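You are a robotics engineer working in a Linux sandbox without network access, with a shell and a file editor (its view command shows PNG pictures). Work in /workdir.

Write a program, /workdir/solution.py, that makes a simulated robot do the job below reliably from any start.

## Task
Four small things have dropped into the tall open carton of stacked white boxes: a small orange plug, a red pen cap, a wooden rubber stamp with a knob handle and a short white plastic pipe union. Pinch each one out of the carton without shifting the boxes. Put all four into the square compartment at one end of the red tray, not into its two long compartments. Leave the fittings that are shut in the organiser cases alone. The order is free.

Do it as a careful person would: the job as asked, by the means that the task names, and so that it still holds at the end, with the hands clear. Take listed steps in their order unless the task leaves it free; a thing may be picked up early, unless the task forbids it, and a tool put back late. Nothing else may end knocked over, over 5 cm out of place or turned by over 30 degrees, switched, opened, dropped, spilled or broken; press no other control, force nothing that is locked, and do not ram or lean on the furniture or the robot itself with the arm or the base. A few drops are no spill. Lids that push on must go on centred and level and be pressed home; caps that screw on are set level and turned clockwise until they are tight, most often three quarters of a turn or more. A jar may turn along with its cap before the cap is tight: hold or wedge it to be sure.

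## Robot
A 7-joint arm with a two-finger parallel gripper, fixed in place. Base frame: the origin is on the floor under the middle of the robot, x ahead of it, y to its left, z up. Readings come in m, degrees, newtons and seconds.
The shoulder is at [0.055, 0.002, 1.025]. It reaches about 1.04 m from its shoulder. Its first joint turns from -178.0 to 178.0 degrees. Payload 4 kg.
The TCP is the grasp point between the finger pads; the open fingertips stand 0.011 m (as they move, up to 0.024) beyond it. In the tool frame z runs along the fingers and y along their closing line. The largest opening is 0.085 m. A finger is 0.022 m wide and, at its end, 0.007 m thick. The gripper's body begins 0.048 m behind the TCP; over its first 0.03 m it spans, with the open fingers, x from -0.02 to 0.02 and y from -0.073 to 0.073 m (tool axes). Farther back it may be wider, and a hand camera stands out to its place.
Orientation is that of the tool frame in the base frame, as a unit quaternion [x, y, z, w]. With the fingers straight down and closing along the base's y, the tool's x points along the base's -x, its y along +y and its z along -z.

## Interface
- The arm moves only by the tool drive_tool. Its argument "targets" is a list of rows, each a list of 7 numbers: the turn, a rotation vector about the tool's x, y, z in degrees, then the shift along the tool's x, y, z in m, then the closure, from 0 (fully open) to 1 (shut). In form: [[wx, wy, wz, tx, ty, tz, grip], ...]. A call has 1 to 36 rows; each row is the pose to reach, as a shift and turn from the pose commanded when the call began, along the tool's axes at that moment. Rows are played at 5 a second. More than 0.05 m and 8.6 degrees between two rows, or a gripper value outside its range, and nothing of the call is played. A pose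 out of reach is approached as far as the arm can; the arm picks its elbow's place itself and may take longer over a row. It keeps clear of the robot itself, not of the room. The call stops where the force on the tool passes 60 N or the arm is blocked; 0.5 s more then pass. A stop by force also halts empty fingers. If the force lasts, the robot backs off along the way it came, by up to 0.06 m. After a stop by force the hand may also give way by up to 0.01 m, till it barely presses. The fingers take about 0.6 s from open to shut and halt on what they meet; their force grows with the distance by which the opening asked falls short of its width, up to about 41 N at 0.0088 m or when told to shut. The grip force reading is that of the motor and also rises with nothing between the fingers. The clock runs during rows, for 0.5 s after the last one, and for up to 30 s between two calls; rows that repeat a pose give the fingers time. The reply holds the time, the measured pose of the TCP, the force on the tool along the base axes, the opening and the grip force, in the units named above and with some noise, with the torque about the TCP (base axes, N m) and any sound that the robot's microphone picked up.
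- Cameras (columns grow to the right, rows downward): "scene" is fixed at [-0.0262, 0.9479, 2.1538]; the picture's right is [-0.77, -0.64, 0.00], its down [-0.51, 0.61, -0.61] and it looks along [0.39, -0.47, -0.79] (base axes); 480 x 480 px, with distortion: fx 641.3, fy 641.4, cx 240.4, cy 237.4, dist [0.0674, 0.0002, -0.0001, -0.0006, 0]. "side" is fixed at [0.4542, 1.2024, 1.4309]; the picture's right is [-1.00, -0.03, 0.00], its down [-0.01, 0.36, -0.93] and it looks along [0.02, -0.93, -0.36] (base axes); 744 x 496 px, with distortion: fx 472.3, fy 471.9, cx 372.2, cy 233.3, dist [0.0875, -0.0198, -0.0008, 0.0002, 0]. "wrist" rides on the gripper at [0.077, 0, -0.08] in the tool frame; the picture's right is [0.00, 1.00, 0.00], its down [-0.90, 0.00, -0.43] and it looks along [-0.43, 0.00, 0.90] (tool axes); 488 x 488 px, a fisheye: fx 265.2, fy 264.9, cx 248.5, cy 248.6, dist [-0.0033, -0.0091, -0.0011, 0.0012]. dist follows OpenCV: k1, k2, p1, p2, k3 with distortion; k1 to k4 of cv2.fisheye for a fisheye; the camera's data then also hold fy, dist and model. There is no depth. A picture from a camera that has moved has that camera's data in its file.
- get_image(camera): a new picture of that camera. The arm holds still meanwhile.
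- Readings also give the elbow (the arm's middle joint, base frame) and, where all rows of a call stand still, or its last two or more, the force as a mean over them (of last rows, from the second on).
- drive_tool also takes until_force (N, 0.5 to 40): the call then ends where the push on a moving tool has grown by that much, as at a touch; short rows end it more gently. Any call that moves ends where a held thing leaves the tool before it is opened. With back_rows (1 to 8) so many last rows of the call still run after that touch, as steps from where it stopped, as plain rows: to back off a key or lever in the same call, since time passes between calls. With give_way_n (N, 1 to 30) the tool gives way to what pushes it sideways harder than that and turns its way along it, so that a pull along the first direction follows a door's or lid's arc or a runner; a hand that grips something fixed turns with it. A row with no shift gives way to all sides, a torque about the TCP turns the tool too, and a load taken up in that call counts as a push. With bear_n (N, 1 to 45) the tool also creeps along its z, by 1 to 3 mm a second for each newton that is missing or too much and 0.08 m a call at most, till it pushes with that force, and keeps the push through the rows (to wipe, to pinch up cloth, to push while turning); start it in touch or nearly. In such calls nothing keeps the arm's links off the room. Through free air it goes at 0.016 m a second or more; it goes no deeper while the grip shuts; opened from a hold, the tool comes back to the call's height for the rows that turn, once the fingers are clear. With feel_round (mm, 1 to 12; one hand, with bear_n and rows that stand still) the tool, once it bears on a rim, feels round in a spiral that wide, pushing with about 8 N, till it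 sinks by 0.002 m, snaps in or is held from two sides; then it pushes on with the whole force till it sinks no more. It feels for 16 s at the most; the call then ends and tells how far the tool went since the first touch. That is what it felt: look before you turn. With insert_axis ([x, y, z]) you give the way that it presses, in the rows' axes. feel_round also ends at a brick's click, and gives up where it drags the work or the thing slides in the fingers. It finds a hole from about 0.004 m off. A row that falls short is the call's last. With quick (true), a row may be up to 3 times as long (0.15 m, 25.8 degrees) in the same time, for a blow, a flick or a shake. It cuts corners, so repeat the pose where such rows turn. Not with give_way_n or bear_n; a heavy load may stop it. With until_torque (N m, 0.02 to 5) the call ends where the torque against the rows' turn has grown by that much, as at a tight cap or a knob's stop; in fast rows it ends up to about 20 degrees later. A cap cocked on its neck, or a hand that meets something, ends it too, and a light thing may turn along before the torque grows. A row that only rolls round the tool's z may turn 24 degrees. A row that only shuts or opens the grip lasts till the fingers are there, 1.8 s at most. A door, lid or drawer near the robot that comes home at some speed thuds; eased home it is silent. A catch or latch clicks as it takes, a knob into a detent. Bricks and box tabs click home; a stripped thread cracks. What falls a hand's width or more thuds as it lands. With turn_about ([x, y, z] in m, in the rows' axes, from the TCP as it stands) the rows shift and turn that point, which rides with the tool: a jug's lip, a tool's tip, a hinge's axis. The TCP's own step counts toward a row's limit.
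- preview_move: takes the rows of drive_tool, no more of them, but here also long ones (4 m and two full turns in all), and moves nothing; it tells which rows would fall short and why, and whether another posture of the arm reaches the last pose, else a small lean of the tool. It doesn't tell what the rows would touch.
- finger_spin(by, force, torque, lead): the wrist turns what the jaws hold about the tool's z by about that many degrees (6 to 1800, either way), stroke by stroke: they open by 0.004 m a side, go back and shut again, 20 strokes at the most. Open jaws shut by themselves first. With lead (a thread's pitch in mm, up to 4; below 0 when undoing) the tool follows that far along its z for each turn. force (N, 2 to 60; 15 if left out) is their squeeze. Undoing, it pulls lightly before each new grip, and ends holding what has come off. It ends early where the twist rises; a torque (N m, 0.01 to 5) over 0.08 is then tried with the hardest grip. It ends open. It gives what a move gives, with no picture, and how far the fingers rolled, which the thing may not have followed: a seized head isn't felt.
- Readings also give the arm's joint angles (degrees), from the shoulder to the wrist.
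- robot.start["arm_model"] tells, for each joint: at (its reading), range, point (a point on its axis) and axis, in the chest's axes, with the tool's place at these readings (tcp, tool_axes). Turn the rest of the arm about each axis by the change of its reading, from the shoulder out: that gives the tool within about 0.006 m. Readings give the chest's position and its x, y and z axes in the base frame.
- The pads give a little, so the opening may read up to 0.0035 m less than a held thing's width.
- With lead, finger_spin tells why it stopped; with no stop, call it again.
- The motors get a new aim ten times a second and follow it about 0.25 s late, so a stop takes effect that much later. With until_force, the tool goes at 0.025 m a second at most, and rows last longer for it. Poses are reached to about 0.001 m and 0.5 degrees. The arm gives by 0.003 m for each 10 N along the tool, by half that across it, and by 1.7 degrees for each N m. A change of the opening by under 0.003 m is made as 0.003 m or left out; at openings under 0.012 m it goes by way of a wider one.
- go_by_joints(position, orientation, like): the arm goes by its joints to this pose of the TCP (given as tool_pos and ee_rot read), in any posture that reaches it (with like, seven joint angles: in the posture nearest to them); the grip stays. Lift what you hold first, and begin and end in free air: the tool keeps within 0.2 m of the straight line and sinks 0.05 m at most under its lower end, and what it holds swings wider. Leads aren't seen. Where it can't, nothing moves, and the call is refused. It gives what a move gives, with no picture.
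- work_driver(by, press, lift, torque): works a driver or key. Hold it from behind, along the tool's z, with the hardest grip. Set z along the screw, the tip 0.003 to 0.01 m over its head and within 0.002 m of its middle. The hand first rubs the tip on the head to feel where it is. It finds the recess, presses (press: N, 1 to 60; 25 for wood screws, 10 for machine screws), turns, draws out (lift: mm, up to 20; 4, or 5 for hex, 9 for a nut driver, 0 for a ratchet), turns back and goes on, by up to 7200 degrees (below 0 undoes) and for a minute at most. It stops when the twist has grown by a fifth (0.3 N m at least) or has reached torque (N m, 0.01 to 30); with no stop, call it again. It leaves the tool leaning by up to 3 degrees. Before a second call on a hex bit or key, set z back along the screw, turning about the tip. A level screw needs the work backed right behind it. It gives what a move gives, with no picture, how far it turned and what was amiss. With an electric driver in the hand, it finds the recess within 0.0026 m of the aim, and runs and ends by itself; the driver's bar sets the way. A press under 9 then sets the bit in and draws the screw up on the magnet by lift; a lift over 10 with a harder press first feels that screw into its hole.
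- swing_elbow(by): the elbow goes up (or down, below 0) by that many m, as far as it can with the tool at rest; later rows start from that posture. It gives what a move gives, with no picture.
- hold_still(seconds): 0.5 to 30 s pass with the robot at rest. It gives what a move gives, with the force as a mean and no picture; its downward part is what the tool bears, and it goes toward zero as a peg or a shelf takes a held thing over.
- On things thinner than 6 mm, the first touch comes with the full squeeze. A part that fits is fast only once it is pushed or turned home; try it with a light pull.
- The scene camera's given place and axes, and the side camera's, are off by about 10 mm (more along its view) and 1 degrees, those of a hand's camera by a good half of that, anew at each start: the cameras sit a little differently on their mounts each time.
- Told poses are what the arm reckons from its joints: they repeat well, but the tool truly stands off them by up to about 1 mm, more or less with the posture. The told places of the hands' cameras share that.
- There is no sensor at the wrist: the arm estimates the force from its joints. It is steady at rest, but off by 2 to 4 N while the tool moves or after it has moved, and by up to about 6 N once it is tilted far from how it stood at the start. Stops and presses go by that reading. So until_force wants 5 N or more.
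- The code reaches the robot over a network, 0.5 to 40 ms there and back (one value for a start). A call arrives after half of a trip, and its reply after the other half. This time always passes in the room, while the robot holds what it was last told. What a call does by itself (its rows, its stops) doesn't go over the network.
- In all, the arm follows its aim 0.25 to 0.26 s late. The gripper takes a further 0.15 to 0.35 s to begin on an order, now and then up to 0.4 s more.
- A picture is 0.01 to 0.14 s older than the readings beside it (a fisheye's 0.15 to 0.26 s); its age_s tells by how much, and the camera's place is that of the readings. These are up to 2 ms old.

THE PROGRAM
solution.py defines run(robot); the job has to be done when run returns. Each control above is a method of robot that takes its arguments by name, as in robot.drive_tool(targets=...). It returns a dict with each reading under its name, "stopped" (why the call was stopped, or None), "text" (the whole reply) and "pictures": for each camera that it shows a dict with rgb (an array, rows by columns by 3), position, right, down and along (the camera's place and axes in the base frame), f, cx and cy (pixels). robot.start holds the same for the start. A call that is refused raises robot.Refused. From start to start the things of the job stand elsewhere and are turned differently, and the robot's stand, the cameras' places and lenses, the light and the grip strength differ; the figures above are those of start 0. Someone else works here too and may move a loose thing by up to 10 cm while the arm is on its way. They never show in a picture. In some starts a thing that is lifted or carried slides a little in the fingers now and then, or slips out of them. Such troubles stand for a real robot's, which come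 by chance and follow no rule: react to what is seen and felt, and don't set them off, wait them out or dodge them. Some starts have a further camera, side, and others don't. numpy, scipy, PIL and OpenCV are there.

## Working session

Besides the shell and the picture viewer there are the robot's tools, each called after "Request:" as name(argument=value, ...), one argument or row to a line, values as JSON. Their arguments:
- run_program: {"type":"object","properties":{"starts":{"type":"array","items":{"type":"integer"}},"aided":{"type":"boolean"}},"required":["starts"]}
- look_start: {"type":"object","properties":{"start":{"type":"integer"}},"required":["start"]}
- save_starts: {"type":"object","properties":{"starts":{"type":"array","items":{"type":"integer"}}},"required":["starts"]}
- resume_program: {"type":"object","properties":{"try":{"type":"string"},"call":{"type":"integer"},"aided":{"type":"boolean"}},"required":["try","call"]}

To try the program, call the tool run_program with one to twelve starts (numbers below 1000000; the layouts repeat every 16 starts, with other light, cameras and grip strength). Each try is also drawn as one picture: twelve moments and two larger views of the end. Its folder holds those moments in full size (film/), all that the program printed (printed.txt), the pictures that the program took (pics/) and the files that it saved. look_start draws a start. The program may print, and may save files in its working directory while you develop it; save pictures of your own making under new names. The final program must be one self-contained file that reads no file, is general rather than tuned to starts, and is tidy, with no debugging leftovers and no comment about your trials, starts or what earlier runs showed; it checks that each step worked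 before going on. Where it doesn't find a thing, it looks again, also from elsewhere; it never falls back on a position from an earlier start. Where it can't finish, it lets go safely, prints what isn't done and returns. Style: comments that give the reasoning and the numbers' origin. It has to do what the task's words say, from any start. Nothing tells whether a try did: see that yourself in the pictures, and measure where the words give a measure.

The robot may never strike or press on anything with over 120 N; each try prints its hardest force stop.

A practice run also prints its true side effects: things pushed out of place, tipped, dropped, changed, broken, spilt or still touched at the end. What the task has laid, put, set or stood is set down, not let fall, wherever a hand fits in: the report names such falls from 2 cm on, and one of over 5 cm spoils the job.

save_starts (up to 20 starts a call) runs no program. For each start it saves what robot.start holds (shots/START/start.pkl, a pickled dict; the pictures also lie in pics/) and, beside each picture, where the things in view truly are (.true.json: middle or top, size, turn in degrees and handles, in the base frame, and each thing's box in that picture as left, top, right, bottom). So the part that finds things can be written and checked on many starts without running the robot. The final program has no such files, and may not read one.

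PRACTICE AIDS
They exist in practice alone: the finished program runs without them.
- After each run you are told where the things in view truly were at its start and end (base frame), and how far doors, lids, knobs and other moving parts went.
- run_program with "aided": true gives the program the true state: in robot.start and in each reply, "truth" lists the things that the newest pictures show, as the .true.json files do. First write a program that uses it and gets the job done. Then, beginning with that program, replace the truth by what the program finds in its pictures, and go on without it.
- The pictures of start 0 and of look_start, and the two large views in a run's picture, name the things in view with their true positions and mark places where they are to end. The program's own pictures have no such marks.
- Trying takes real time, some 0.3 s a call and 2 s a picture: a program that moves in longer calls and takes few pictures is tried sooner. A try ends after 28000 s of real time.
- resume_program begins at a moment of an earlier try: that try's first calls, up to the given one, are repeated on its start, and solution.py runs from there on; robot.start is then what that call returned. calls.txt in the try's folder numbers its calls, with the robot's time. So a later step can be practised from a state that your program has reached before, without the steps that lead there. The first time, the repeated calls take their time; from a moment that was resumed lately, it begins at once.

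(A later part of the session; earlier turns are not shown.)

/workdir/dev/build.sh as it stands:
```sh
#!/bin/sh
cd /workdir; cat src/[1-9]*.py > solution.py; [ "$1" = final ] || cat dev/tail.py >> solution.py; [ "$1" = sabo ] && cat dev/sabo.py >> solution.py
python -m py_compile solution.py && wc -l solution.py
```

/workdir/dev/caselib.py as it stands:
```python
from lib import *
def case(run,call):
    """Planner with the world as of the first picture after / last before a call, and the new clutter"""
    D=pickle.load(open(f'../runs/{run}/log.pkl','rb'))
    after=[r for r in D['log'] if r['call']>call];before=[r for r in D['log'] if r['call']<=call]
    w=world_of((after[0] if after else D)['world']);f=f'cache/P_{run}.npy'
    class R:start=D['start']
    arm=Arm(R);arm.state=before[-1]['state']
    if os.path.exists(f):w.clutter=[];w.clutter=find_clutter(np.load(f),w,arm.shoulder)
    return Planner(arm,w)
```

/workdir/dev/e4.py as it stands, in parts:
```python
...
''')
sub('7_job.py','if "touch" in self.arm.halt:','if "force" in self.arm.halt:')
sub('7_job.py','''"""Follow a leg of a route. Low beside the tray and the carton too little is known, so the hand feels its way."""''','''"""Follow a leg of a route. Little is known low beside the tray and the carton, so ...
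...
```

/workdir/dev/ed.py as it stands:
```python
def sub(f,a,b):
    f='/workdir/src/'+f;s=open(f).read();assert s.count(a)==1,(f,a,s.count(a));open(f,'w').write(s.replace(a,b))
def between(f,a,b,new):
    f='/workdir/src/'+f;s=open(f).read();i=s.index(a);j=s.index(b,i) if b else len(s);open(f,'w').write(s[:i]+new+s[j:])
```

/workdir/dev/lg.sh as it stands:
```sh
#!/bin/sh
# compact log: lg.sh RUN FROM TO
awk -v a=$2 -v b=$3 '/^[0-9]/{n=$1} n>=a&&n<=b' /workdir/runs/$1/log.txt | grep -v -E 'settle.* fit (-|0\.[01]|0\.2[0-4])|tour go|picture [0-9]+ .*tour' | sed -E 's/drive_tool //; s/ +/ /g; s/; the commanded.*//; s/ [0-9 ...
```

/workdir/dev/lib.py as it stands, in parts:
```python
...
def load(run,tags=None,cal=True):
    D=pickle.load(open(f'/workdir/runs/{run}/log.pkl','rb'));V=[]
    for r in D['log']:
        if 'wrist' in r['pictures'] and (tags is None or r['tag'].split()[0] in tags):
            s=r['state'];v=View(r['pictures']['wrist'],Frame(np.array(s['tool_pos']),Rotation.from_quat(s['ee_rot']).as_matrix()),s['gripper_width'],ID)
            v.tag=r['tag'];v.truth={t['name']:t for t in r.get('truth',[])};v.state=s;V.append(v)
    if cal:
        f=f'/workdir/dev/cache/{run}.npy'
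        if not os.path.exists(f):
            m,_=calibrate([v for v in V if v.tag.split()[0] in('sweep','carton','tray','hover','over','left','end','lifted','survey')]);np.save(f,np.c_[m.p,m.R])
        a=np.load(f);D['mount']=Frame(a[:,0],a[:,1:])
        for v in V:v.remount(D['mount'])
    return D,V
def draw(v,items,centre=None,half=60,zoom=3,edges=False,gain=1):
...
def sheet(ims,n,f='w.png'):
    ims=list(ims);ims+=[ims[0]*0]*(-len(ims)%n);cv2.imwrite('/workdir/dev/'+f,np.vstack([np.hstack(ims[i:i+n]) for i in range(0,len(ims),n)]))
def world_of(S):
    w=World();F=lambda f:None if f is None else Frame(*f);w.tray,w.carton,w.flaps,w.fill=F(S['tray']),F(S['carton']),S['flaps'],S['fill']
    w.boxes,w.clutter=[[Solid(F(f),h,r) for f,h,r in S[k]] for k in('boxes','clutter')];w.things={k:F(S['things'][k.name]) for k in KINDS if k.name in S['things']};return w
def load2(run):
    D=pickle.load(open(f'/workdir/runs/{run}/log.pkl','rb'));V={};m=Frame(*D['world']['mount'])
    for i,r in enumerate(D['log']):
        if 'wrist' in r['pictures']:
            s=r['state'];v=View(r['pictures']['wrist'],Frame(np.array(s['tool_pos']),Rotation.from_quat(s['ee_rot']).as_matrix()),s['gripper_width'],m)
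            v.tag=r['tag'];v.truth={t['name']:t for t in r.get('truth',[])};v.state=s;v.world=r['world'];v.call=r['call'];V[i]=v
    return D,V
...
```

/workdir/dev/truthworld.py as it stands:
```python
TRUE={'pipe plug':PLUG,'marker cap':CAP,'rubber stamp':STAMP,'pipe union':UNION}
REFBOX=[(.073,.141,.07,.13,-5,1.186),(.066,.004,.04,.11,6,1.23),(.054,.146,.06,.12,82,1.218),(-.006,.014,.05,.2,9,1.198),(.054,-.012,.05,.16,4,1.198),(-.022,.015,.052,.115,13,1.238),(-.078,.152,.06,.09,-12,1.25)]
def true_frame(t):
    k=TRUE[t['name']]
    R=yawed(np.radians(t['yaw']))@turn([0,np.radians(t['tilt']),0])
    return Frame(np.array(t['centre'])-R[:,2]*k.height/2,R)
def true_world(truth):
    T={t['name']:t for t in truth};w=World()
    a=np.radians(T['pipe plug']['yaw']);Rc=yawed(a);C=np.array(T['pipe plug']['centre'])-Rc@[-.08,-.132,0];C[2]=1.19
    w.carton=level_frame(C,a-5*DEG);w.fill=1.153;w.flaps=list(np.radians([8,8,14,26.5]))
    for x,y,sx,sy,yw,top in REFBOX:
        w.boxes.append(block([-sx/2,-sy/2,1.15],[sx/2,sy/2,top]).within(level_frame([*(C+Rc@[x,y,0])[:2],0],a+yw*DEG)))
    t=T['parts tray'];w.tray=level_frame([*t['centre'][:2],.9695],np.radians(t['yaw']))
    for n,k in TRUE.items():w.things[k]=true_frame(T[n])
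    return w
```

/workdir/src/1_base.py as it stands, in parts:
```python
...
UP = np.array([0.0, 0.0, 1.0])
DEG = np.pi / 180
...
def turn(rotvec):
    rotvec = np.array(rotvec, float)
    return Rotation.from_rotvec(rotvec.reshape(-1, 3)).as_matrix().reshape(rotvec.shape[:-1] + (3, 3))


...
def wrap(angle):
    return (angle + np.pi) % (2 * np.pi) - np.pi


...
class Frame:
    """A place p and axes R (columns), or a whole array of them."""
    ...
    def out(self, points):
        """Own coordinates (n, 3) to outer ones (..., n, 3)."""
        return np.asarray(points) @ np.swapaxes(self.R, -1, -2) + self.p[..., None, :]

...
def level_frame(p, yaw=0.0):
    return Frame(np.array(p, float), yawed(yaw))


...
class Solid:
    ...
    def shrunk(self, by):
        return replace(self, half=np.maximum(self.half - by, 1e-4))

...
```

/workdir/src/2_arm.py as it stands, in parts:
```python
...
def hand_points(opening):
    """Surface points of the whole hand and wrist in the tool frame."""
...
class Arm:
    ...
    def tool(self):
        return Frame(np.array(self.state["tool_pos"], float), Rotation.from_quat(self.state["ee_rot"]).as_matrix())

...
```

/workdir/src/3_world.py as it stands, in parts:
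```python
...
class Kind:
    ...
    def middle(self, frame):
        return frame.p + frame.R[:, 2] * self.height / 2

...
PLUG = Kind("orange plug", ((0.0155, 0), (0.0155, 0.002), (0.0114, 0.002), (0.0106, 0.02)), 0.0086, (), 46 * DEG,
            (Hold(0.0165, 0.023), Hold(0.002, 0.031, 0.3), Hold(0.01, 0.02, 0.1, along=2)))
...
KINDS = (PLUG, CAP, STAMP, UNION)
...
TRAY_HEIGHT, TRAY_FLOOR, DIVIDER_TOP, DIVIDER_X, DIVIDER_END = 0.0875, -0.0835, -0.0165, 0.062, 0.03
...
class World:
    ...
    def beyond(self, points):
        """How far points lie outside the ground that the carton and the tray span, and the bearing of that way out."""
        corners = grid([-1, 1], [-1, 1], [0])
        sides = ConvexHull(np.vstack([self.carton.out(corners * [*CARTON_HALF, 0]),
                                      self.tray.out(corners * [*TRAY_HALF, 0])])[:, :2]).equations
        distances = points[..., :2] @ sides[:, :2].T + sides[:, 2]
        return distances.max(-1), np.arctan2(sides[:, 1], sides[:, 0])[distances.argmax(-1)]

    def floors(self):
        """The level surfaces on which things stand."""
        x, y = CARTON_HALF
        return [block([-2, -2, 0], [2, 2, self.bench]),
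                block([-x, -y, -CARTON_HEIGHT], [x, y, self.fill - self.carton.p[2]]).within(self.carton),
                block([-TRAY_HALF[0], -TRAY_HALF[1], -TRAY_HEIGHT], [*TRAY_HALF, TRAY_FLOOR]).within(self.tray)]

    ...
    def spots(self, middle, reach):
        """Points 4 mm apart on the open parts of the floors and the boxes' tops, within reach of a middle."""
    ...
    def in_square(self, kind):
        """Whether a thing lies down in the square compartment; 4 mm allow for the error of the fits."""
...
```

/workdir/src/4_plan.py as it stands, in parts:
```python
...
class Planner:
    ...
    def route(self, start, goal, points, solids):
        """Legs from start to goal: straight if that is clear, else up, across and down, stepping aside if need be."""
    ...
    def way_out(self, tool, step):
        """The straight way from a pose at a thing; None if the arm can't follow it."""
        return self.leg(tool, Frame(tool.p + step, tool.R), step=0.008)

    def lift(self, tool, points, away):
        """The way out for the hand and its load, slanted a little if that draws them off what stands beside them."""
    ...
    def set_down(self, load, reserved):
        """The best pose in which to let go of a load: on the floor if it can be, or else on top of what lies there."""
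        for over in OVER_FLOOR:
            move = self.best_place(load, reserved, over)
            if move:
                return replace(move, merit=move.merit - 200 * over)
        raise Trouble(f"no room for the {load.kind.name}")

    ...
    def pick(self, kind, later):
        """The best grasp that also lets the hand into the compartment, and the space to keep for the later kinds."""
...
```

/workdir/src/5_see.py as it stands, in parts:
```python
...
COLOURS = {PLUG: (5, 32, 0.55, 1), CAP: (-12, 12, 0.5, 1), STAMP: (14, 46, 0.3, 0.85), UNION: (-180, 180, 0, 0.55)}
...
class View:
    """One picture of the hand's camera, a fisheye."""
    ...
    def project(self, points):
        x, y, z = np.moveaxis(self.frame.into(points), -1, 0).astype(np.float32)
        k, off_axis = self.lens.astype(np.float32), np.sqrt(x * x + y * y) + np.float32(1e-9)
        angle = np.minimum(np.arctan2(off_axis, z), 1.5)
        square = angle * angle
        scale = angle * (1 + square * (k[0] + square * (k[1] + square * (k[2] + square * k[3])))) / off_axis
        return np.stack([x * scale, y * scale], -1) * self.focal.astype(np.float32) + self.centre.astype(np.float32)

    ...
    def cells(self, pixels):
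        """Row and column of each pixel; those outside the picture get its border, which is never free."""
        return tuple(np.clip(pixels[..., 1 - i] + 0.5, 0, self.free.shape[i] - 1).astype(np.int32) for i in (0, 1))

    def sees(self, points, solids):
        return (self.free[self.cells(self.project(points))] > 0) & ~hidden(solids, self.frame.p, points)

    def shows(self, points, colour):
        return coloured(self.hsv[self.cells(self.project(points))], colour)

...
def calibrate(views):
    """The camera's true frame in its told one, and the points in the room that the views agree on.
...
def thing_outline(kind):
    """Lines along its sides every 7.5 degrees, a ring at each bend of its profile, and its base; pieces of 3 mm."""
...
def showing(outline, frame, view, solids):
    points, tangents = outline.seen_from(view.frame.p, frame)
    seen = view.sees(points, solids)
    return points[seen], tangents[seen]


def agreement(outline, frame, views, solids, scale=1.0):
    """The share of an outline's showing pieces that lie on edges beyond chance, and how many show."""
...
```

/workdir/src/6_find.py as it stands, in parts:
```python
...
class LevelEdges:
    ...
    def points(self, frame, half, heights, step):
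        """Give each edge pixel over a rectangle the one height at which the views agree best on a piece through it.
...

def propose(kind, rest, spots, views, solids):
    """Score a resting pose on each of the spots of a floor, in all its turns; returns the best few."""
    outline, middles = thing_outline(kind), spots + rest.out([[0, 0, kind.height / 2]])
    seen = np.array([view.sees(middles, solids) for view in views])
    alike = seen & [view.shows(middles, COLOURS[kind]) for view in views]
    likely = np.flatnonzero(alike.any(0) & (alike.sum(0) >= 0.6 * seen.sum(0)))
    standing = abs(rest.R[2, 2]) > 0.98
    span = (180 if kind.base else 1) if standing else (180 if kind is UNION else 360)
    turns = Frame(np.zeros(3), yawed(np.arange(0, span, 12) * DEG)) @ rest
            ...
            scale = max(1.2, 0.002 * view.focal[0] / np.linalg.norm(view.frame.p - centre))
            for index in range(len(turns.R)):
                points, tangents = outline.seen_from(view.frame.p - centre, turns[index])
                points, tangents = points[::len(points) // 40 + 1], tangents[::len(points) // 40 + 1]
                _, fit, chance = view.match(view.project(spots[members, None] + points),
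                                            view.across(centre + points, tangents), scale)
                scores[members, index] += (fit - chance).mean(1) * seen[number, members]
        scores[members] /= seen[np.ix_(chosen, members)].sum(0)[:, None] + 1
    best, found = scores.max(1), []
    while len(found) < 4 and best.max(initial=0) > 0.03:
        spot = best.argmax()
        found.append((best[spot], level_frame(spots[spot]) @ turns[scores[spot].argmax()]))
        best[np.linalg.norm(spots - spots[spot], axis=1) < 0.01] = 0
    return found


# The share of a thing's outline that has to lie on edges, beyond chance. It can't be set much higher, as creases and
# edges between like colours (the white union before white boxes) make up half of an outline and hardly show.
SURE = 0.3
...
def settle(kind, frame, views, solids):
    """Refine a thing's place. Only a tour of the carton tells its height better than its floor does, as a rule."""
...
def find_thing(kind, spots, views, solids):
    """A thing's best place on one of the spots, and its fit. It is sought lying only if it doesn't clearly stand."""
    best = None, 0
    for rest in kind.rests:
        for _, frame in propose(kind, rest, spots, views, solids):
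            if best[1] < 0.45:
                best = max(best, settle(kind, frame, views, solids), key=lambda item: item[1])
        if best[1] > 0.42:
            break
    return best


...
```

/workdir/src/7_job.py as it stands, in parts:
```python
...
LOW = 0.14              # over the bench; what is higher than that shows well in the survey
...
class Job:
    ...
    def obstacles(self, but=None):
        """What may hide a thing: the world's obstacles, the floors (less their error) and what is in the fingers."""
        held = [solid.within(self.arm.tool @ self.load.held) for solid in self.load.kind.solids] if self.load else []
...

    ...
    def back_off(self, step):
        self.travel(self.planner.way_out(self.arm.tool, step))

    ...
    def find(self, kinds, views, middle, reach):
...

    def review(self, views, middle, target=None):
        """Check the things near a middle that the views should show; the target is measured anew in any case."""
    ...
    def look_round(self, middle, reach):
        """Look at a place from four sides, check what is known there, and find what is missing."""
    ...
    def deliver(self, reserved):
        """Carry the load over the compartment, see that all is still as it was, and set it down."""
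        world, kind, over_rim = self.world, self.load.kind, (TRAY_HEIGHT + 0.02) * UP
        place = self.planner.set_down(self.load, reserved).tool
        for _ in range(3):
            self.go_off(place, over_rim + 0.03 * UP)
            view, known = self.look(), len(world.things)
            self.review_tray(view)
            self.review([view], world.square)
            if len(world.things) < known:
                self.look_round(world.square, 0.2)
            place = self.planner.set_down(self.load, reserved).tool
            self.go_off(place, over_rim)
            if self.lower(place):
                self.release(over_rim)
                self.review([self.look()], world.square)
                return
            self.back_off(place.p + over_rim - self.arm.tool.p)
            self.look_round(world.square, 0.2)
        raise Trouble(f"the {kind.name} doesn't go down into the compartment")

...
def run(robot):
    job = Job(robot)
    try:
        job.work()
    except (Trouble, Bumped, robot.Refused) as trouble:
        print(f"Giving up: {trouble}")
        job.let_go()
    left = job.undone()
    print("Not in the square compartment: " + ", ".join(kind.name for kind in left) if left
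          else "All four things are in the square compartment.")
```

```bash
cd /workdir/dev; cat > v1.py <<'E'
from lib import *
ims=[]
for run,idx in(('011_start65',(32,33,128,129,130)),('011_start73',(171,172,173,168,169))):
    D,V=load2(run);w=world_of(D['world'])
    for i in idx:
        v=V[i];ww=world_of(v.world);items=[(showing(thing_outline(k),f,v,[])[0][::2],(0,255,0)) for k,f in ww.things.items() if ww.in_square(k)]
        ims.append(draw(v,items,w.square,half=62,zoom=2.5,gain=1.2))
sheet(ims,5)
E
python v1.py; ./lg.sh 011_start73 72 135 150 | grep -v 'drive\|close_in go' | grep -E 'find_thing|##|pick|close_in|pinch' | head -40
```

```text
72 close_in 6 8 t 143.4 [0.3518, -0.5626, 1.1817] F [0.7, 1.2, 0.0] w 0.0396 0.1 q [-62, 38, 2, 29, -2, 97, 1] 
73 picture 25 close_in
74 pinch 5 t 145.7 [0.3517, -0.5625, 1.1821] F [0.9, 1.7, 1.5] w 0.0229 21.8 q [-62, 39, 2, 28, -2, 98, 1] 
75 pinch 3 t 146.9 [0.3518, -0.5623, 1.2359] F [0.7, 0.8, -1.2] w 0.0229 21.9 q [-62, 38, 3, 19, -2, 102, 0] 
#### drop orange plug transit [ 0.4474 -0.3461 1.2609]
## the orange plug slipped; looking again
 find_thing orange plug 0.29
 find_thing orange plug 0.21
 find_thing orange plug 0.32
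 pick orange plug lean 7 twist -7 room 6.0 w 0.02 span 0.028 away [0. 0. 0.1024]
115 close_in 5 t 247.8 [0.6571, -0.2895, 1.1489] F [1.0, -1.8, -1.5] w 0.0444 0.0 q [-27, 35, -8, 43, 10, 80, 31] 
117 picture 38 close_in
118 close_in 8 8 t 255.4 [0.5301, -0.4019, 0.9217] F [-0.9, 0.7, 1.4] w 0.0444 0.1 q [-36, 49, 3, 55, 5, 77, -10] stopped in row 5: the force on the t
119 close_in back_off 7 t 257.4 [0.5305, -0.402, 1.0134] F [0.5, -0.2, 0.2] w 0.0444 0.1 q [-36, 47, 4, 42, 4, 92, -8] 
## the hand was stopped on its way down to the orange plug; looking again
 find_thing orange plug 0.27
```

View /workdir/dev/w.png

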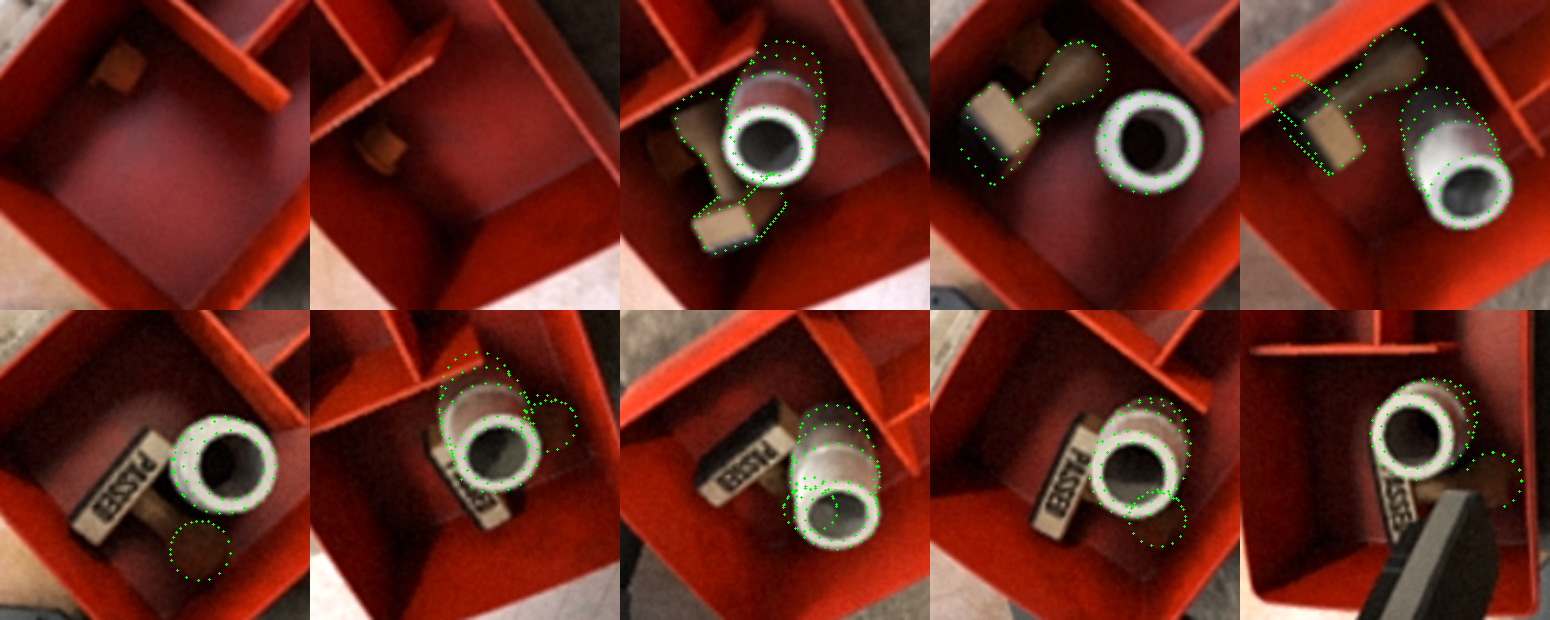

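```bash
cd /workdir/dev; cat > v2.py <<'E'
from lib import *
D,V=load2('011_start65');views=[V[i] for i in range(32,36)];w=world_of(V[32].world)
solids=w.obstacles()+[f.shrunk(.004) for f in w.floors()];k=PLUG
print([ (t['centre'],t['tilt'],t['yaw']) for v in views for n,t in v.truth.items() if n=='pipe plug'][:1])
f,fit=find_thing(k,w.spots(w.square,.1),views,solids);print(k.middle(f),f.R[:,2],fit)
core=f.out((k.points[::5]-[0,0,.01])*.6+[0,0,.01])
for v in views:
    s=v.sees(core,solids);print(s.mean(),(s&v.shows(core,COLOURS[k])).sum()/max(1,s.sum()),np.median(v.hsv[v.cells(v.project(core))],0),agreement(thing_outline(k),f,[v],solids),np.linalg.norm(v.frame.p-f.p))
sheet([draw(v,[(showing(thing_outline(k),f,v,solids)[0],(0,255,0))],k.middle(f),half=24,zoom=7,gain=2.5,edges=e) for e in(True,) for v in views],4)
E
python v2.py
```

```text
[([0.349, 0.517, 0.899], 105, 16.0)]
[0.3466 0.5188 0.9019] [ 0.7797 -0.4735 -0.4097] 0.45726103
1.0 1.0 [15.43    0.8667] (np.float32(0.27067488), 58) 0.35257508508361496
1.0 1.0 [14.88   0.897] (np.float32(0.4722561), 79) 0.39176404320985037
1.0 1.0 [14.     0.851] (np.float32(0.45061612), 77) 0.4381780338765952
0.05263157894736842 1.0 [9.25   0.8706] (np.float32(0.39345977), 18) 0.3639444057072817
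```

View /workdir/dev/w.png

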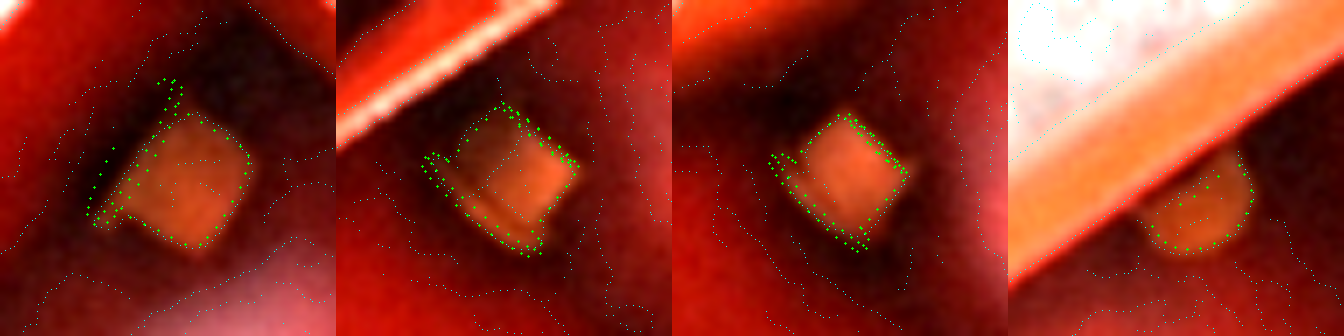

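```bash
cd /workdir/dev; cat > fset.py <<'E'
"""collect look_round tours (4 views) in aided runs, with truth of things that are in view"""
from lib import *
S=[]
for run in sorted(os.listdir('../runs')):
    if not os.path.exists(f'../runs/{run}/log.pkl') or run[:3] not in sys.argv[1:]:continue
    D=pickle.load(open(f'../runs/{run}/log.pkl','rb'))
    if 'world' not in D or not any(r.get('truth') for r in D['log']):continue
    L=D['log'];i=0;seen=set()
    while i<len(L)-3:
        if all('look_round tour' in L[j]['tag'] for j in range(i,i+4)):
            w=world_of(L[i]['world']);T={t['name']:t for j in range(i,i+4) for t in L[j].get('truth',[])}
            V=[View(r['pictures']['wrist'],Frame(np.array(r['state']['tool_pos']),Rotation.from_quat(r['state']['ee_rot']).as_matrix()),r['state']['gripper_width'],Frame(*D['world']['mount'])) for r in L[i:i+4]]
            for n,k in TRUE.items():
                if n in T and k not in w.things and T[n]['centre'][2]>.85:
                    c=np.array(T[n]['centre']);solids=w.obstacles()+[f.shrunk(.004) for f in w.floors()];key=(n,*c.round(2))
                    if sum(v.sees(c[None]+.005*UP,solids)[0] for v in V)>=2 and np.linalg.norm((np.mean([v.frame.p for v in V],0)-c)[:2])<.2 and sum(a==key for a,_ in seen)<2:
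                        seen.add((key,i));S.append(dict(run=run,i=i,kind=KINDS.index(k),c=c,tilt=T[n]['tilt'],world=L[i]['world'],mount=D['world']['mount'],pics=[(r['pictures']['wrist'],r['state']) for r in L[i:i+4]]))
            i+=4
        else:i+=1
pickle.dump(S,open('cache/fset.pkl','wb'));print(len(S),[(s['run'][:3]+s['run'][9:],s['kind'],s['tilt']) for s in S])
E
python fset.py 004 005 006 008 011; cat > ftest.py <<'E'
from lib import *
if len(sys.argv)>2:exec(open(sys.argv[2]).read())
S=pickle.load(open('cache/fset.pkl','rb'));out=[];t0=time.time()
for n,s in enumerate(S):
    if n%2!=int(sys.argv[1]):continue
    w=world_of(s['world']);k=KINDS[s['kind']];solids=w.obstacles()+[f.shrunk(.004) for f in w.floors()]
    V=[View(p,Frame(np.array(st['tool_pos']),Rotation.from_quat(st['ee_rot']).as_matrix()),st['gripper_width'],Frame(*s['mount'])) for p,st in s['pics']];r=[]
    for off in([0,0,0],[.0013,.0027,0],[.0027,.0013,0]):
        f,fit=find_thing(k,w.spots(s['c']+off+[.02,.02,0],.15),V,solids);e=99 if f is None else min(99,np.linalg.norm(k.middle(f)-s['c'])*1000)
        r.append('%.2f/%2d%s'%(fit,e,'*' if fit<SURE or e>8 else ' '))
    print(n,s['run'][9:],k.name[-5:],s['tilt'],'z%.2f'%s['c'][2],*r,flush=True)
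print('time',round(time.time()-t0))
E
python ftest.py 0 > o1.txt & python ftest.py 1 > o2.txt; wait; sort -n o1.txt o2.txt
```

```text
55 [('00812', 0, 105), ('00812', 1, 89), ('00812', 2, 91), ('00812', 3, 0), ('00813', 1, 89), ('00813', 2, 64), ('00813', 3, 0), ('00814', 0, 0), ('00814', 1, 0), ('00814', 0, 0), ('00814', 1, 0), ('00814', 1, 90), ('00815', 0, 105), ('00815', 3, 90), ('00818', 0, 0), ('00818', 1, 90), ('00818', 3, 90), ('00818', 3, 73), ('00818', 3, 73), ('00820', 1, 89), ('00820', 2, 0), ('00820', 2, 0), ('00820', 3, 0), ('01164', 0, 0), ('01164', 0, 0), ('01164', 1, 90), ('01164', 2, 0), ('01165', 0, 105), ('01165', 0, 105), ('01165', 1, 89), ('01165', 2, 91), ('01165', 2, 108), ('01165', 0, 105), ('01165', 2, 115), ('01165', 3, 0), ('01165', 0, 90), ('01165', 0, 90), ('01166', 0, 0), ('01166', 1, 0), ('01166', 2, 91), ('01169', 0, 0), ('01169', 1, 89), ('01170', 0, 105), ('01170', 1, 90), ('01170', 2, 108), ('01170', 3, 0), ('01173', 2, 0), ('01173', 2, 91), ('01173', 2, 91), ('01173', 3, 0), ('01173', 3, 0), ('01177', 0, 0), ('01177', 0, 0), ('01177', 1, 90), ('01177', 3, 90)]
0 12  plug 105 z0.90 0.47/ 1  0.47/ 1  0.47/ 1 
time 259
time 262
1 12 n cap 89 z0.89 0.31/ 1  0.31/ 1  0.29/ 0*
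2 12 stamp 91 z0.90 0.27/99* 0.23/99* 0.21/99*
3 12 union 0 z1.19 0.46/ 2  0.46/ 2  0.46/ 2 
4 13 n cap 89 z0.89 0.46/ 3  0.46/ 3  0.46/ 3 
5 13 stamp 64 z0.91 0.47/ 5  0.47/ 5  0.47/ 5 
6 13 union 0 z1.19 0.47/ 1  0.47/ 1  0.47/ 1 
7 14  plug 0 z1.16 0.55/ 8* 0.55/ 8* 0.55/ 8*
8 14 n cap 0 z1.17 0.60/ 8* 0.60/ 8* 0.60/ 8*
9 14  plug 0 z1.16 0.54/ 8* 0.54/ 8* 0.54/ 8*
10 14 n cap 0 z1.17 0.56/ 8* 0.56/ 8* 0.56/ 8*
11 14 n cap 90 z0.89 0.52/ 7  0.52/ 7  0.52/ 7 
12 15  plug 105 z0.90 0.48/ 2  0.48/ 2  0.48/ 2 
13 15 union 90 z0.91 0.24/99* 0.15/99* 0.23/99*
14 18  plug 0 z0.90 0.45/ 3  0.44/ 2  0.45/ 3 
15 18 n cap 90 z0.89 0.45/73* 0.45/73* 0.45/73*
16 18 union 90 z1.18 0.53/ 1  0.53/ 1  0.53/ 1 
17 18 union 73 z0.92 0.54/ 1  0.23/99* 0.23/99*
18 18 union 73 z0.92 0.21/99* 0.52/ 1  0.21/99*
19 20 n cap 89 z0.89 0.41/ 3  0.45/ 2  0.45/ 2 
20 20 stamp 0 z1.19 0.53/ 3  0.53/ 3  0.53/ 3 
21 20 stamp 0 z1.19 0.54/ 2  0.54/ 2  0.54/ 2 
22 20 union 0 z1.19 0.47/ 2  0.46/ 3  0.47/ 2 
23 64  plug 0 z1.16 0.53/ 1  0.53/ 1  0.53/ 1 
24 64  plug 0 z0.90 0.46/ 5  0.47/ 4  0.46/ 4 
25 64 n cap 90 z0.90 0.48/ 0  0.48/ 0  0.48/ 0 
26 64 stamp 0 z1.19 0.52/ 0  0.52/ 0  0.52/ 0 
27 65  plug 105 z0.90 0.55/ 1  0.55/ 1  0.55/ 1 
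28 65  plug 105 z0.90 0.46/ 4  0.46/ 4  0.46/ 4 
29 65 n cap 89 z0.89 0.60/ 0  0.60/ 0  0.55/ 0 
30 65 stamp 91 z1.17 0.47/ 1  0.47/ 1  0.47/ 1 
31 65 stamp 108 z1.18 0.50/ 1  0.50/ 1  0.50/ 1 
32 65  plug 105 z0.90 0.30/ 2* 0.30/ 2* 0.30/ 2*
33 65 stamp 115 z1.11 0.18/99* 0.17/99* 0.23/99*
34 65 union 0 z1.19 0.52/ 1  0.52/ 1  0.52/ 1 
35 65  plug 90 z0.90 0.16/28* 0.22/15* 0.26/37*
36 65  plug 90 z0.90 0.32/ 5  0.20/26* 0.32/ 5 
37 66  plug 0 z1.16 0.57/ 2  0.56/ 2  0.57/ 2 
38 66 n cap 0 z1.17 0.63/ 1  0.63/ 1  0.63/ 1 
39 66 stamp 91 z0.90 0.40/ 2  0.40/ 2  0.40/ 2 
40 69  plug 0 z0.89 0.59/ 1  0.59/ 1  0.59/ 1 
41 69 n cap 89 z0.89 0.61/ 0  0.61/ 0  0.61/ 0 
42 70  plug 105 z0.90 0.37/ 1  0.37/ 1  0.38/ 0 
43 70 n cap 90 z0.89 0.32/ 0  0.34/ 0  0.34/ 0 
44 70 stamp 108 z1.18 0.50/ 1  0.50/ 1  0.50/ 1 
45 70 union 0 z1.19 0.53/ 1  0.53/ 1  0.53/ 1 
46 73 stamp 0 z1.19 0.57/ 1  0.57/ 1  0.57/ 1 
47 73 stamp 91 z0.90 0.48/ 2  0.48/ 2  0.48/ 2 
48 73 stamp 91 z0.90 0.18/22* 0.21/96* 0.22/18*
49 73 union 0 z0.93 0.58/ 1  0.58/ 1  0.58/ 1 
50 73 union 0 z0.93 0.57/ 1  0.57/ 1  0.57/ 1 
51 77  plug 0 z1.16 0.53/ 0  0.53/ 0  0.53/ 0 
52 77  plug 0 z1.16 0.54/ 0  0.54/ 0  0.54/ 0 
53 77 n cap 90 z1.16 0.64/ 2  0.64/ 2  0.64/ 2 
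54 77 union 90 z0.90 0.49/ 1  0.49/ 1  0.49/ 1 
```

```bash
cd /workdir/dev; cat > v3.py <<'E'
from lib import *
S=pickle.load(open('cache/fset.pkl','rb'));ims=[]
for n in(7,2,13,17,15,48):
    s=S[n];w=world_of(s['world']);k=KINDS[s['kind']];solids=w.obstacles()+[f.shrunk(.004) for f in w.floors()]
    V=[View(p,Frame(np.array(st['tool_pos']),Rotation.from_quat(st['ee_rot']).as_matrix()),st['gripper_width'],Frame(*s['mount'])) for p,st in s['pics']]
    f,fit=find_thing(k,w.spots(s['c']+[.02,.02,0],.15),V,solids);print(n,s['run'],s['c'],k.middle(f),w.fill,w.bench,s['mount'][0])
    if n!=7:ims+=[draw(v,[(s['c'][None],(255,0,255)),(showing(thing_outline(k),f,v,solids)[0],(0,255,0))],s['c'],half=50,zoom=2,gain=1.5) for v in V]
sheet(ims,8)
E
python v3.py; grep -E 'calibrate|find_fill|best_fit' ../runs/008_start14/log.txt | head
```

```text
7 008_start14 [0.601 0.318 1.163] [0.6052 0.3195 1.1554] 1.1454380507931943 0.8741126865892759 [ 0.0008  0.0001 -0.001 ]
2 008_start12 [0.59  0.108 0.901] [ 0.6247 -0.0142  0.9214] 1.1544591778106639 0.8823654483647441 [-0.0025  0.0075 -0.0026]
13 008_start15 [0.368 0.587 0.907] [0.2949 0.679  0.9045] 1.153930771858334 0.882335289090279 [ 0.0022  0.0016 -0.008 ]
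17 008_start18 [0.776 0.17  0.915] [0.7754 0.1689 0.9145] 1.151264808360263 0.8806069209109021 [ 0.0033  0.007  -0.0001]
15 008_start18 [0.728 0.164 0.894] [0.7984 0.1441 0.8876] 1.151264808360263 0.8806069209109021 [ 0.0033  0.007  -0.0001]
48 011_start73 [ 0.477 -0.262  0.901] [ 0.4983 -0.2539  0.8991] 1.152466307968065 0.8807754848582436 [-0.0009 -0.0037 -0.0054]
      calibrate [ 0.0025  0.006  -0.0065] 17 0.6s
      best_fit [0.3851 0.551  0.9684] 0.66 1.2s
      best_fit [0.6358 0.1705 1.1889] 0.40 0.0s
      calibrate [0. 0. 0.] 0 0.9s
      best_fit [0.3923 0.5526 0.9611] 0.68 0.9s
      best_fit [0.6442 0.1682 1.1816] 0.59 0.2s
      calibrate [ 0.0008  0.0001 -0.001 ] 703 2.6s
      best_fit [0.3864 0.5534 0.9616] 0.64 0.8s
      best_fit [0.6463 0.169  1.1821] 0.30 1.0s
      find_fill -0.03677831975209452 0.1s
```

View /workdir/dev/w.png

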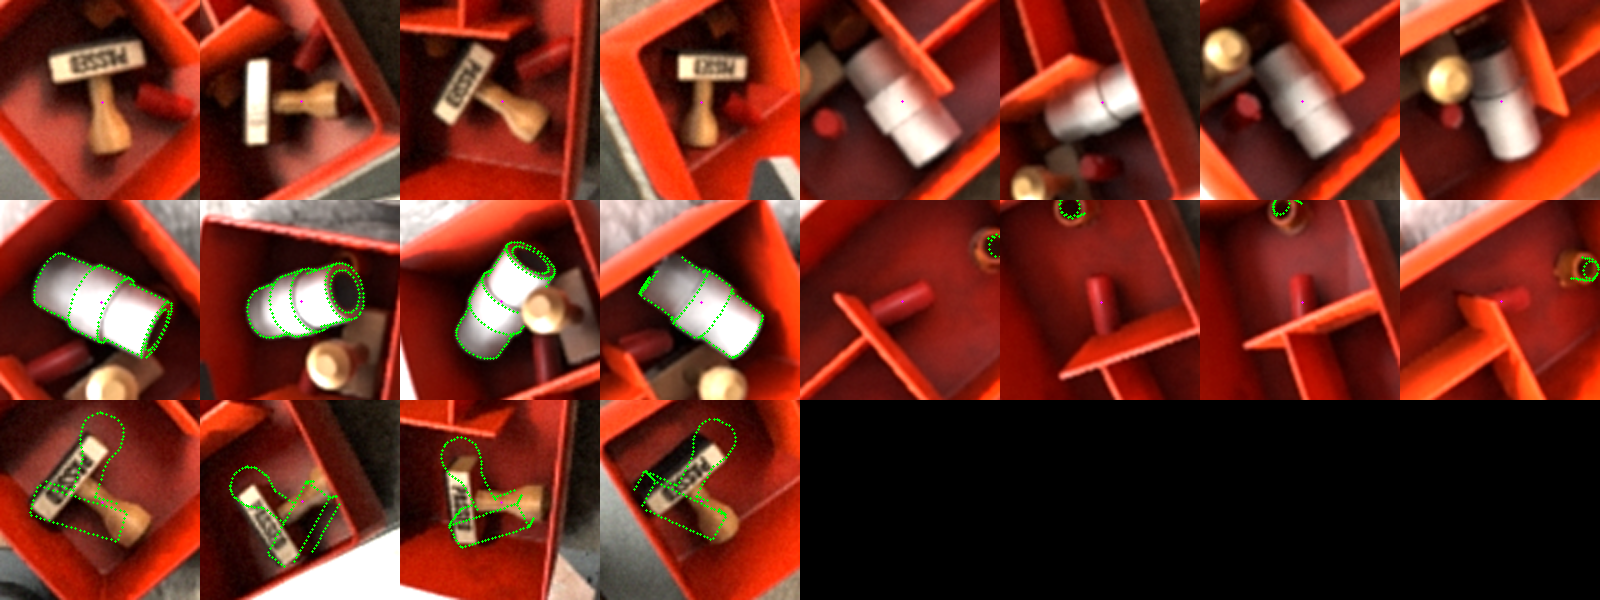

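```bash
cd /workdir/dev; cat > v4.py <<'E'
from lib import *
S=pickle.load(open('cache/fset.pkl','rb'))
D,V=load2('008_start14');print('mount now',calibrate([v for v in V.values() if v.tag.split()[0]=='survey'])[0].p)
for n in(2,13,15,18):
    s=S[n];w=world_of(s['world']);k=KINDS[s['kind']];solids=w.obstacles()+[f.shrunk(.004) for f in w.floors()]
    D=pickle.load(open(f"../runs/{s['run']}/log.pkl",'rb'));T={t['name']:t for r in D['log'][s['i']:s['i']+4] for t in r['truth']}
    print(n,k.name,[(kk.name[-4:],round(np.linalg.norm(kk.middle(w.things[kk])-T[nn]['centre'])*1000) if nn in T else '?') for nn,kk in TRUE.items() if kk in w.things])
    V=[View(p,Frame(np.array(st['tool_pos']),Rotation.from_quat(st['ee_rot']).as_matrix()),st['gripper_width'],Frame(*s['mount'])) for p,st in s['pics']]
    for r,rest in enumerate(k.rests):
        print('  rest',r,[('%.2f'%sc,round(np.linalg.norm(k.middle(f)-s['c'])*1000),'%.2f'%settle(k,f,V,solids)[1]) for sc,f in propose(k,rest,w.spots(s['c']+[.02,.02,0],.15),V,solids)])
    print('  hsv',[v.hsv[v.cells(v.project(s['c']))].round(2).tolist() for v in V])
E
python v4.py
```

```text
mount now [ 0.0009  0.0035 -0.0067]
2 rubber stamp [('plug', 34), (' cap', 50), ('nion', 2)]
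  rest 0 [('0.19', 128, '0.27'), ('0.18', 119, '0.17'), ('0.18', 116, '0.16'), ('0.18', 113, '0.21')]
  rest 1 [('0.29', 3, '0.00'), ('0.19', 128, '0.14'), ('0.19', 21, '0.00'), ('0.19', 140, '0.19')]
  rest 2 [('0.20', 141, '0.19'), ('0.20', 154, '0.19'), ('0.19', 9, '0.20'), ('0.19', 123, '0.14')]
  hsv [[26.59375, 0.60009765625], [27.4375, 0.6298828125], [26.046875, 0.64990234375], [26.578125, 0.60986328125]]
13 pipe union [('plug', 49), (' cap', 2), ('tamp', 12)]
  rest 0 [('0.14', 160, '0.11'), ('0.14', 129, '0.12'), ('0.13', 119, '0.13'), ('0.13', 120, '0.13')]
  rest 1 [('0.26', 3, '0.00'), ('0.15', 166, '0.16'), ('0.15', 117, '0.24'), ('0.15', 122, '0.13')]
  hsv [[21.046875, 0.1800537109375], [22.59375, 0.1500244140625], [29.359375, 0.1099853515625], [25.3125, 0.1400146484375]]
15 red pen cap [('plug', 15), ('tamp', 1), ('nion', 1)]
  rest 0 [('0.26', 71, '0.45'), ('0.18', 64, '0.29'), ('0.16', 16, '0.15'), ('0.13', 39, '0.00')]
  rest 1 [('0.35', 3, '0.48'), ('0.23', 71, '0.22'), ('0.20', 75, '0.00'), ('0.20', 86, '0.22')]
  rest 2 [('0.28', 71, '0.26'), ('0.18', 16, '0.16'), ('0.17', 64, '0.00'), ('0.13', 39, '0.18')]
  hsv [[0.01000213623046875, 0.66015625], [0.27001953125, 0.72021484375], [0.68017578125, 0.740234375], [2.5703125, 0.81982421875]]
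18 pipe union [('plug', 49), (' cap', 2), ('tamp', 1)]
  rest 0 [('0.19', 146, '0.18'), ('0.17', 112, '0.19'), ('0.17', 89, '0.13'), ('0.17', 127, '0.19')]
  rest 1 [('0.20', 139, '0.19'), ('0.19', 136, '0.21'), ('0.19', 151, '0.18'), ('0.19', 115, '0.18')]
  hsv [[5.2109375, 0.0200042724609375], [1.8095703125, 0.0200042724609375], [1.7900390625, 0.029998779296875], [-27.546875, 0.01000213623046875]]
```

```bash
cd /workdir/dev; cat > ftest.py <<'E'
from lib import *
if len(sys.argv)>2:exec(open(sys.argv[2]).read())
S=pickle.load(open('cache/fset.pkl','rb'));t0=time.time();bad=0
class R:start=pickle.load(open('../shots/0/start.pkl','rb'))
S=[(n,s) for n,s in enumerate(S) if (s['tilt']>5 or s['c'][2]<1) and s['run']!='008_start14']
for n,s in S[int(sys.argv[1])::2]:
    k=KINDS[s['kind']];job=Job(R);job.world=w=world_of(s['world'])
    V=[View(p,Frame(np.array(st['tool_pos']),Rotation.from_quat(st['ee_rot']).as_matrix()),st['gripper_width'],Frame(*s['mount'])) for p,st in s['pics']];r=[]
    job.review(V,s['c']);T=dict(w.things)
    for off in([.03,.02,0],[-.0213,.0327,0],[.0027,-.0413,0]):
        w.things=dict(T);job.find([k],V,s['c']+off,.2);e=min(99,np.linalg.norm(k.middle(w.things[k])-s['c'])*1000) if k in w.things else -1
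        r.append('--' if e<0 else '%2d'%e);bad+=e<0 or e>8
    if any(x=='--' or int(x)>8 for x in r):print(n,s['run'][9:],k.name[-5:],s['tilt'],'z%.2f'%s['c'][2],*r,flush=True)
print('bad',bad,'of',3*len(S[int(sys.argv[1])::2]),'time',round(time.time()-t0))
E
python ftest.py 0 > o1.txt & python ftest.py 1 > o2.txt; wait; sort -n o1.txt o2.txt
```

```text
bad 12 of 54 time 338
bad 9 of 54 time 320
1 12 n cap 89 z0.89  1  1 --
17 18 union 73 z0.92 -- --  1
28 65  plug 105 z0.90  4  4 12
32 65  plug 105 z0.90 -- -- --
33 65 stamp 115 z1.11 -- -- --
35 65  plug 90 z0.90 -- -- --
36 65  plug 90 z0.90  3 -- --
43 70 n cap 90 z0.89 -- -- --
48 73 stamp 91 z0.90 -- -- --
```

```bash
cd /workdir/dev; cat > var1.py <<'E'
src=open('/workdir/src/6_find.py').read();i=src.index('def propose');j=src.index('# The share of a thing')
code=src[i:j];a=code.index('    best, found = scores.max(1), []')
code=code[:a]+'''    found = []
    while len(found) < (4 if standing else 10) and scores.max(initial=0) > 0.03:
        spot, index = np.unravel_index(scores.argmax(), scores.shape)
        found.append((scores[spot, index], level_frame(spots[spot]) @ turns[index]))
        alike = np.abs(wrap((np.arange(len(turns)) - index) * 12 * DEG * 360 / span)) * span / 360 < 50 * DEG
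        scores[np.ix_(np.linalg.norm(spots - spots[spot], axis=1) < 0.014, alike)] = 0
    return found
'''
exec(code)
E
python ftest.py 0 var1.py > o1.txt & python ftest.py 1 var1.py > o2.txt; wait; sort -n o1.txt o2.txt
```

```text
bad 12 of 54 time 336
bad 9 of 54 time 316
1 12 n cap 89 z0.89  1  1 --
17 18 union 73 z0.92 -- --  1
28 65  plug 105 z0.90  4  4 12
32 65  plug 105 z0.90 -- -- --
33 65 stamp 115 z1.11 -- -- --
35 65  plug 90 z0.90 -- -- --
36 65  plug 90 z0.90  3 -- --
43 70 n cap 90 z0.89 -- -- --
48 73 stamp 91 z0.90 -- -- --
```

```bash
cd /workdir/dev; sed -i 's/^exec(code)/exec(code,find_thing.__globals__)/' var1.py; python ftest.py 0 var1.py > o1.txt & python ftest.py 1 var1.py > o2.txt; wait; sort -n o1.txt o2.txt
```

```text
bad 10 of 54 time 370
bad 8 of 54 time 339
17 18 union 73 z0.92 -- --  1
32 65  plug 105 z0.90 -- -- --
33 65 stamp 115 z1.11 -- -- --
35 65  plug 90 z0.90 -- -- --
36 65  plug 90 z0.90  3 -- --
43 70 n cap 90 z0.89 -- --  0
48 73 stamp 91 z0.90 -- -- --
```

```bash
cd /workdir/dev; cat > e5.py <<'E'
from ed import *
between('6_find.py','    best, found = scores.max(1), []','# The share of a thing','''    # Of a lying thing, the ends are easily mixed up, so one spot may come again with another turn.
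    found, axes = [], turns.R[..., 2]
    while len(found) < (4 if standing else 10) and scores.max(initial=0) > 0.03:
        spot, index = np.unravel_index(scores.argmax(), scores.shape)
        found.append(level_frame(spots[spot]) @ turns[index])
        scores[np.ix_(np.linalg.norm(spots - spots[spot], axis=1) < 0.012, axes @ axes[index] > np.cos(50 * DEG))] = 0
    return found


''')
sub('6_find.py','for _, frame in propose(','for frame in propose(')
sub('7_job.py','''        place = self.planner.set_down(self.load, reserved).tool
        for _ in range(3):
''','''        place, blocked = self.planner.set_down(self.load, reserved).tool, np.zeros((0, 3))
        for _ in range(3):
''')
sub('7_job.py','''            self.back_off(place.p + over_rim - self.arm.tool.p)
            self.look_round(world.square, 0.2)
''','''            # What is in the way may be too deep in the shade to be found, so another place is tried in any case.
            reserved = blocked = np.vstack([blocked, place.out(self.load.body)])
            self.back_off(place.p + over_rim - self.arm.tool.p)
            self.look_round(world.square, 0.2)
''')
sub('7_job.py','"Not in the square compartment: "','"Not seen in the square compartment: "')
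E
python e5.py; ./build.sh; awk 'length>120' ../src/*.py; cat > plantest2.py <<'E'
from caselib import *
for run in sys.argv[1:]:
    D=pickle.load(open(f'../runs/{run}/log.pkl','rb'));r=next(r for r in D['log'] if 'close_in' in r['tag']);pl=case(run,r['call']-1);w,arm=pl.world,pl.arm;out=run;t=time.time();del D
    for n,k in enumerate(KINDS):
        try:
            g,res=pl.pick(k,KINDS[n+1:]);p=pl.set_down(g.load,res);del w.things[k];body=np.vstack([hand_points(round(g.load.width,3)),g.load.body])
            over=pl.way_out(p.tool,(TRAY_HEIGHT+.02)*UP)[-1];legs=pl.route(pl.lift(g.tool,body,g.away)[-1],pl.way_out(p.tool,(TRAY_HEIGHT+.05)*UP)[-1],body,w.obstacles()+w.floors())
            P=over.out(body);low=(w.beyond(P[P[:,2]<w.bench+LOW])[0]>0).any()
            w.things[k]=p.tool@g.load.held;out+=f' | {k.name[-4:]} {g.room*1000:.1f} {p.room*1000:.1f} {len(legs)} {"low" if low else ""}'
        except Trouble as e:out+=f' | {e}'
    print(out,'%.0fs'%(time.time()-t),flush=True)
E
python plantest2.py 011_start66 010_start48 009_start29 009_start34 011_start77 011_start64 > o1.txt & python plantest2.py 008_start13 008_start18 010_start37 010_start40 011_start70 010_start35 > o2.txt; wait; cat o1.txt o2.txt
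```

```text
2195 solution.py
011_start66 | plug 9.0 4.8 3  |  cap 9.0 9.0 3  | tamp 9.0 6.4 3  | nion 6.3 5.4 3  9s
010_start48 | plug 9.0 6.0 3  |  cap 9.0 4.1 3  | tamp 9.0 2.9 3  | nion 9.0 7.3 3  11s
009_start29 | plug 9.0 7.2 3  |  cap 9.0 8.6 3  | tamp 9.0 4.9 3  | nion 9.0 4.9 3  5s
009_start34 | plug 9.0 4.2 3  |  cap 9.0 9.0 3  | tamp 9.0 8.1 3  | nion 9.0 7.7 3  8s
011_start77 | plug 9.0 9.0 3  |  cap 9.0 7.9 3  | tamp 9.0 4.4 3  | nion 9.0 3.8 3  6s
011_start64 | plug 9.0 7.9 3  |  cap 9.0 6.3 3  | tamp 9.0 2.9 3  | nion 9.0 7.4 3  9s
008_start13 | plug 9.0 9.0 3  |  cap 9.0 9.0 3  | tamp 9.0 3.3 3  | nion 9.0 2.4 3  6s
008_start18 | plug 9.0 5.7 3  |  cap 9.0 9.0 3  | tamp 9.0 8.1 3  | nion 9.0 7.8 3  5s
010_start37 | plug 9.0 6.2 3  |  cap 9.0 9.0 3  | tamp 9.0 8.2 3  | nion 9.0 8.4 3  11s
010_start40 | plug 9.0 6.9 3  |  cap 9.0 9.0 3  | tamp 9.0 9.0 3  | nion 9.0 9.0 3  11s
011_start70 | plug 9.0 7.7 3  |  cap 9.0 9.0 3  | tamp 9.0 7.9 3  | nion 9.0 8.3 3  12s
010_start35 | plug 9.0 7.8 3  |  cap 9.0 9.0 3  | tamp 9.0 7.9 3  | nion 4.9 8.4 3  11s
```

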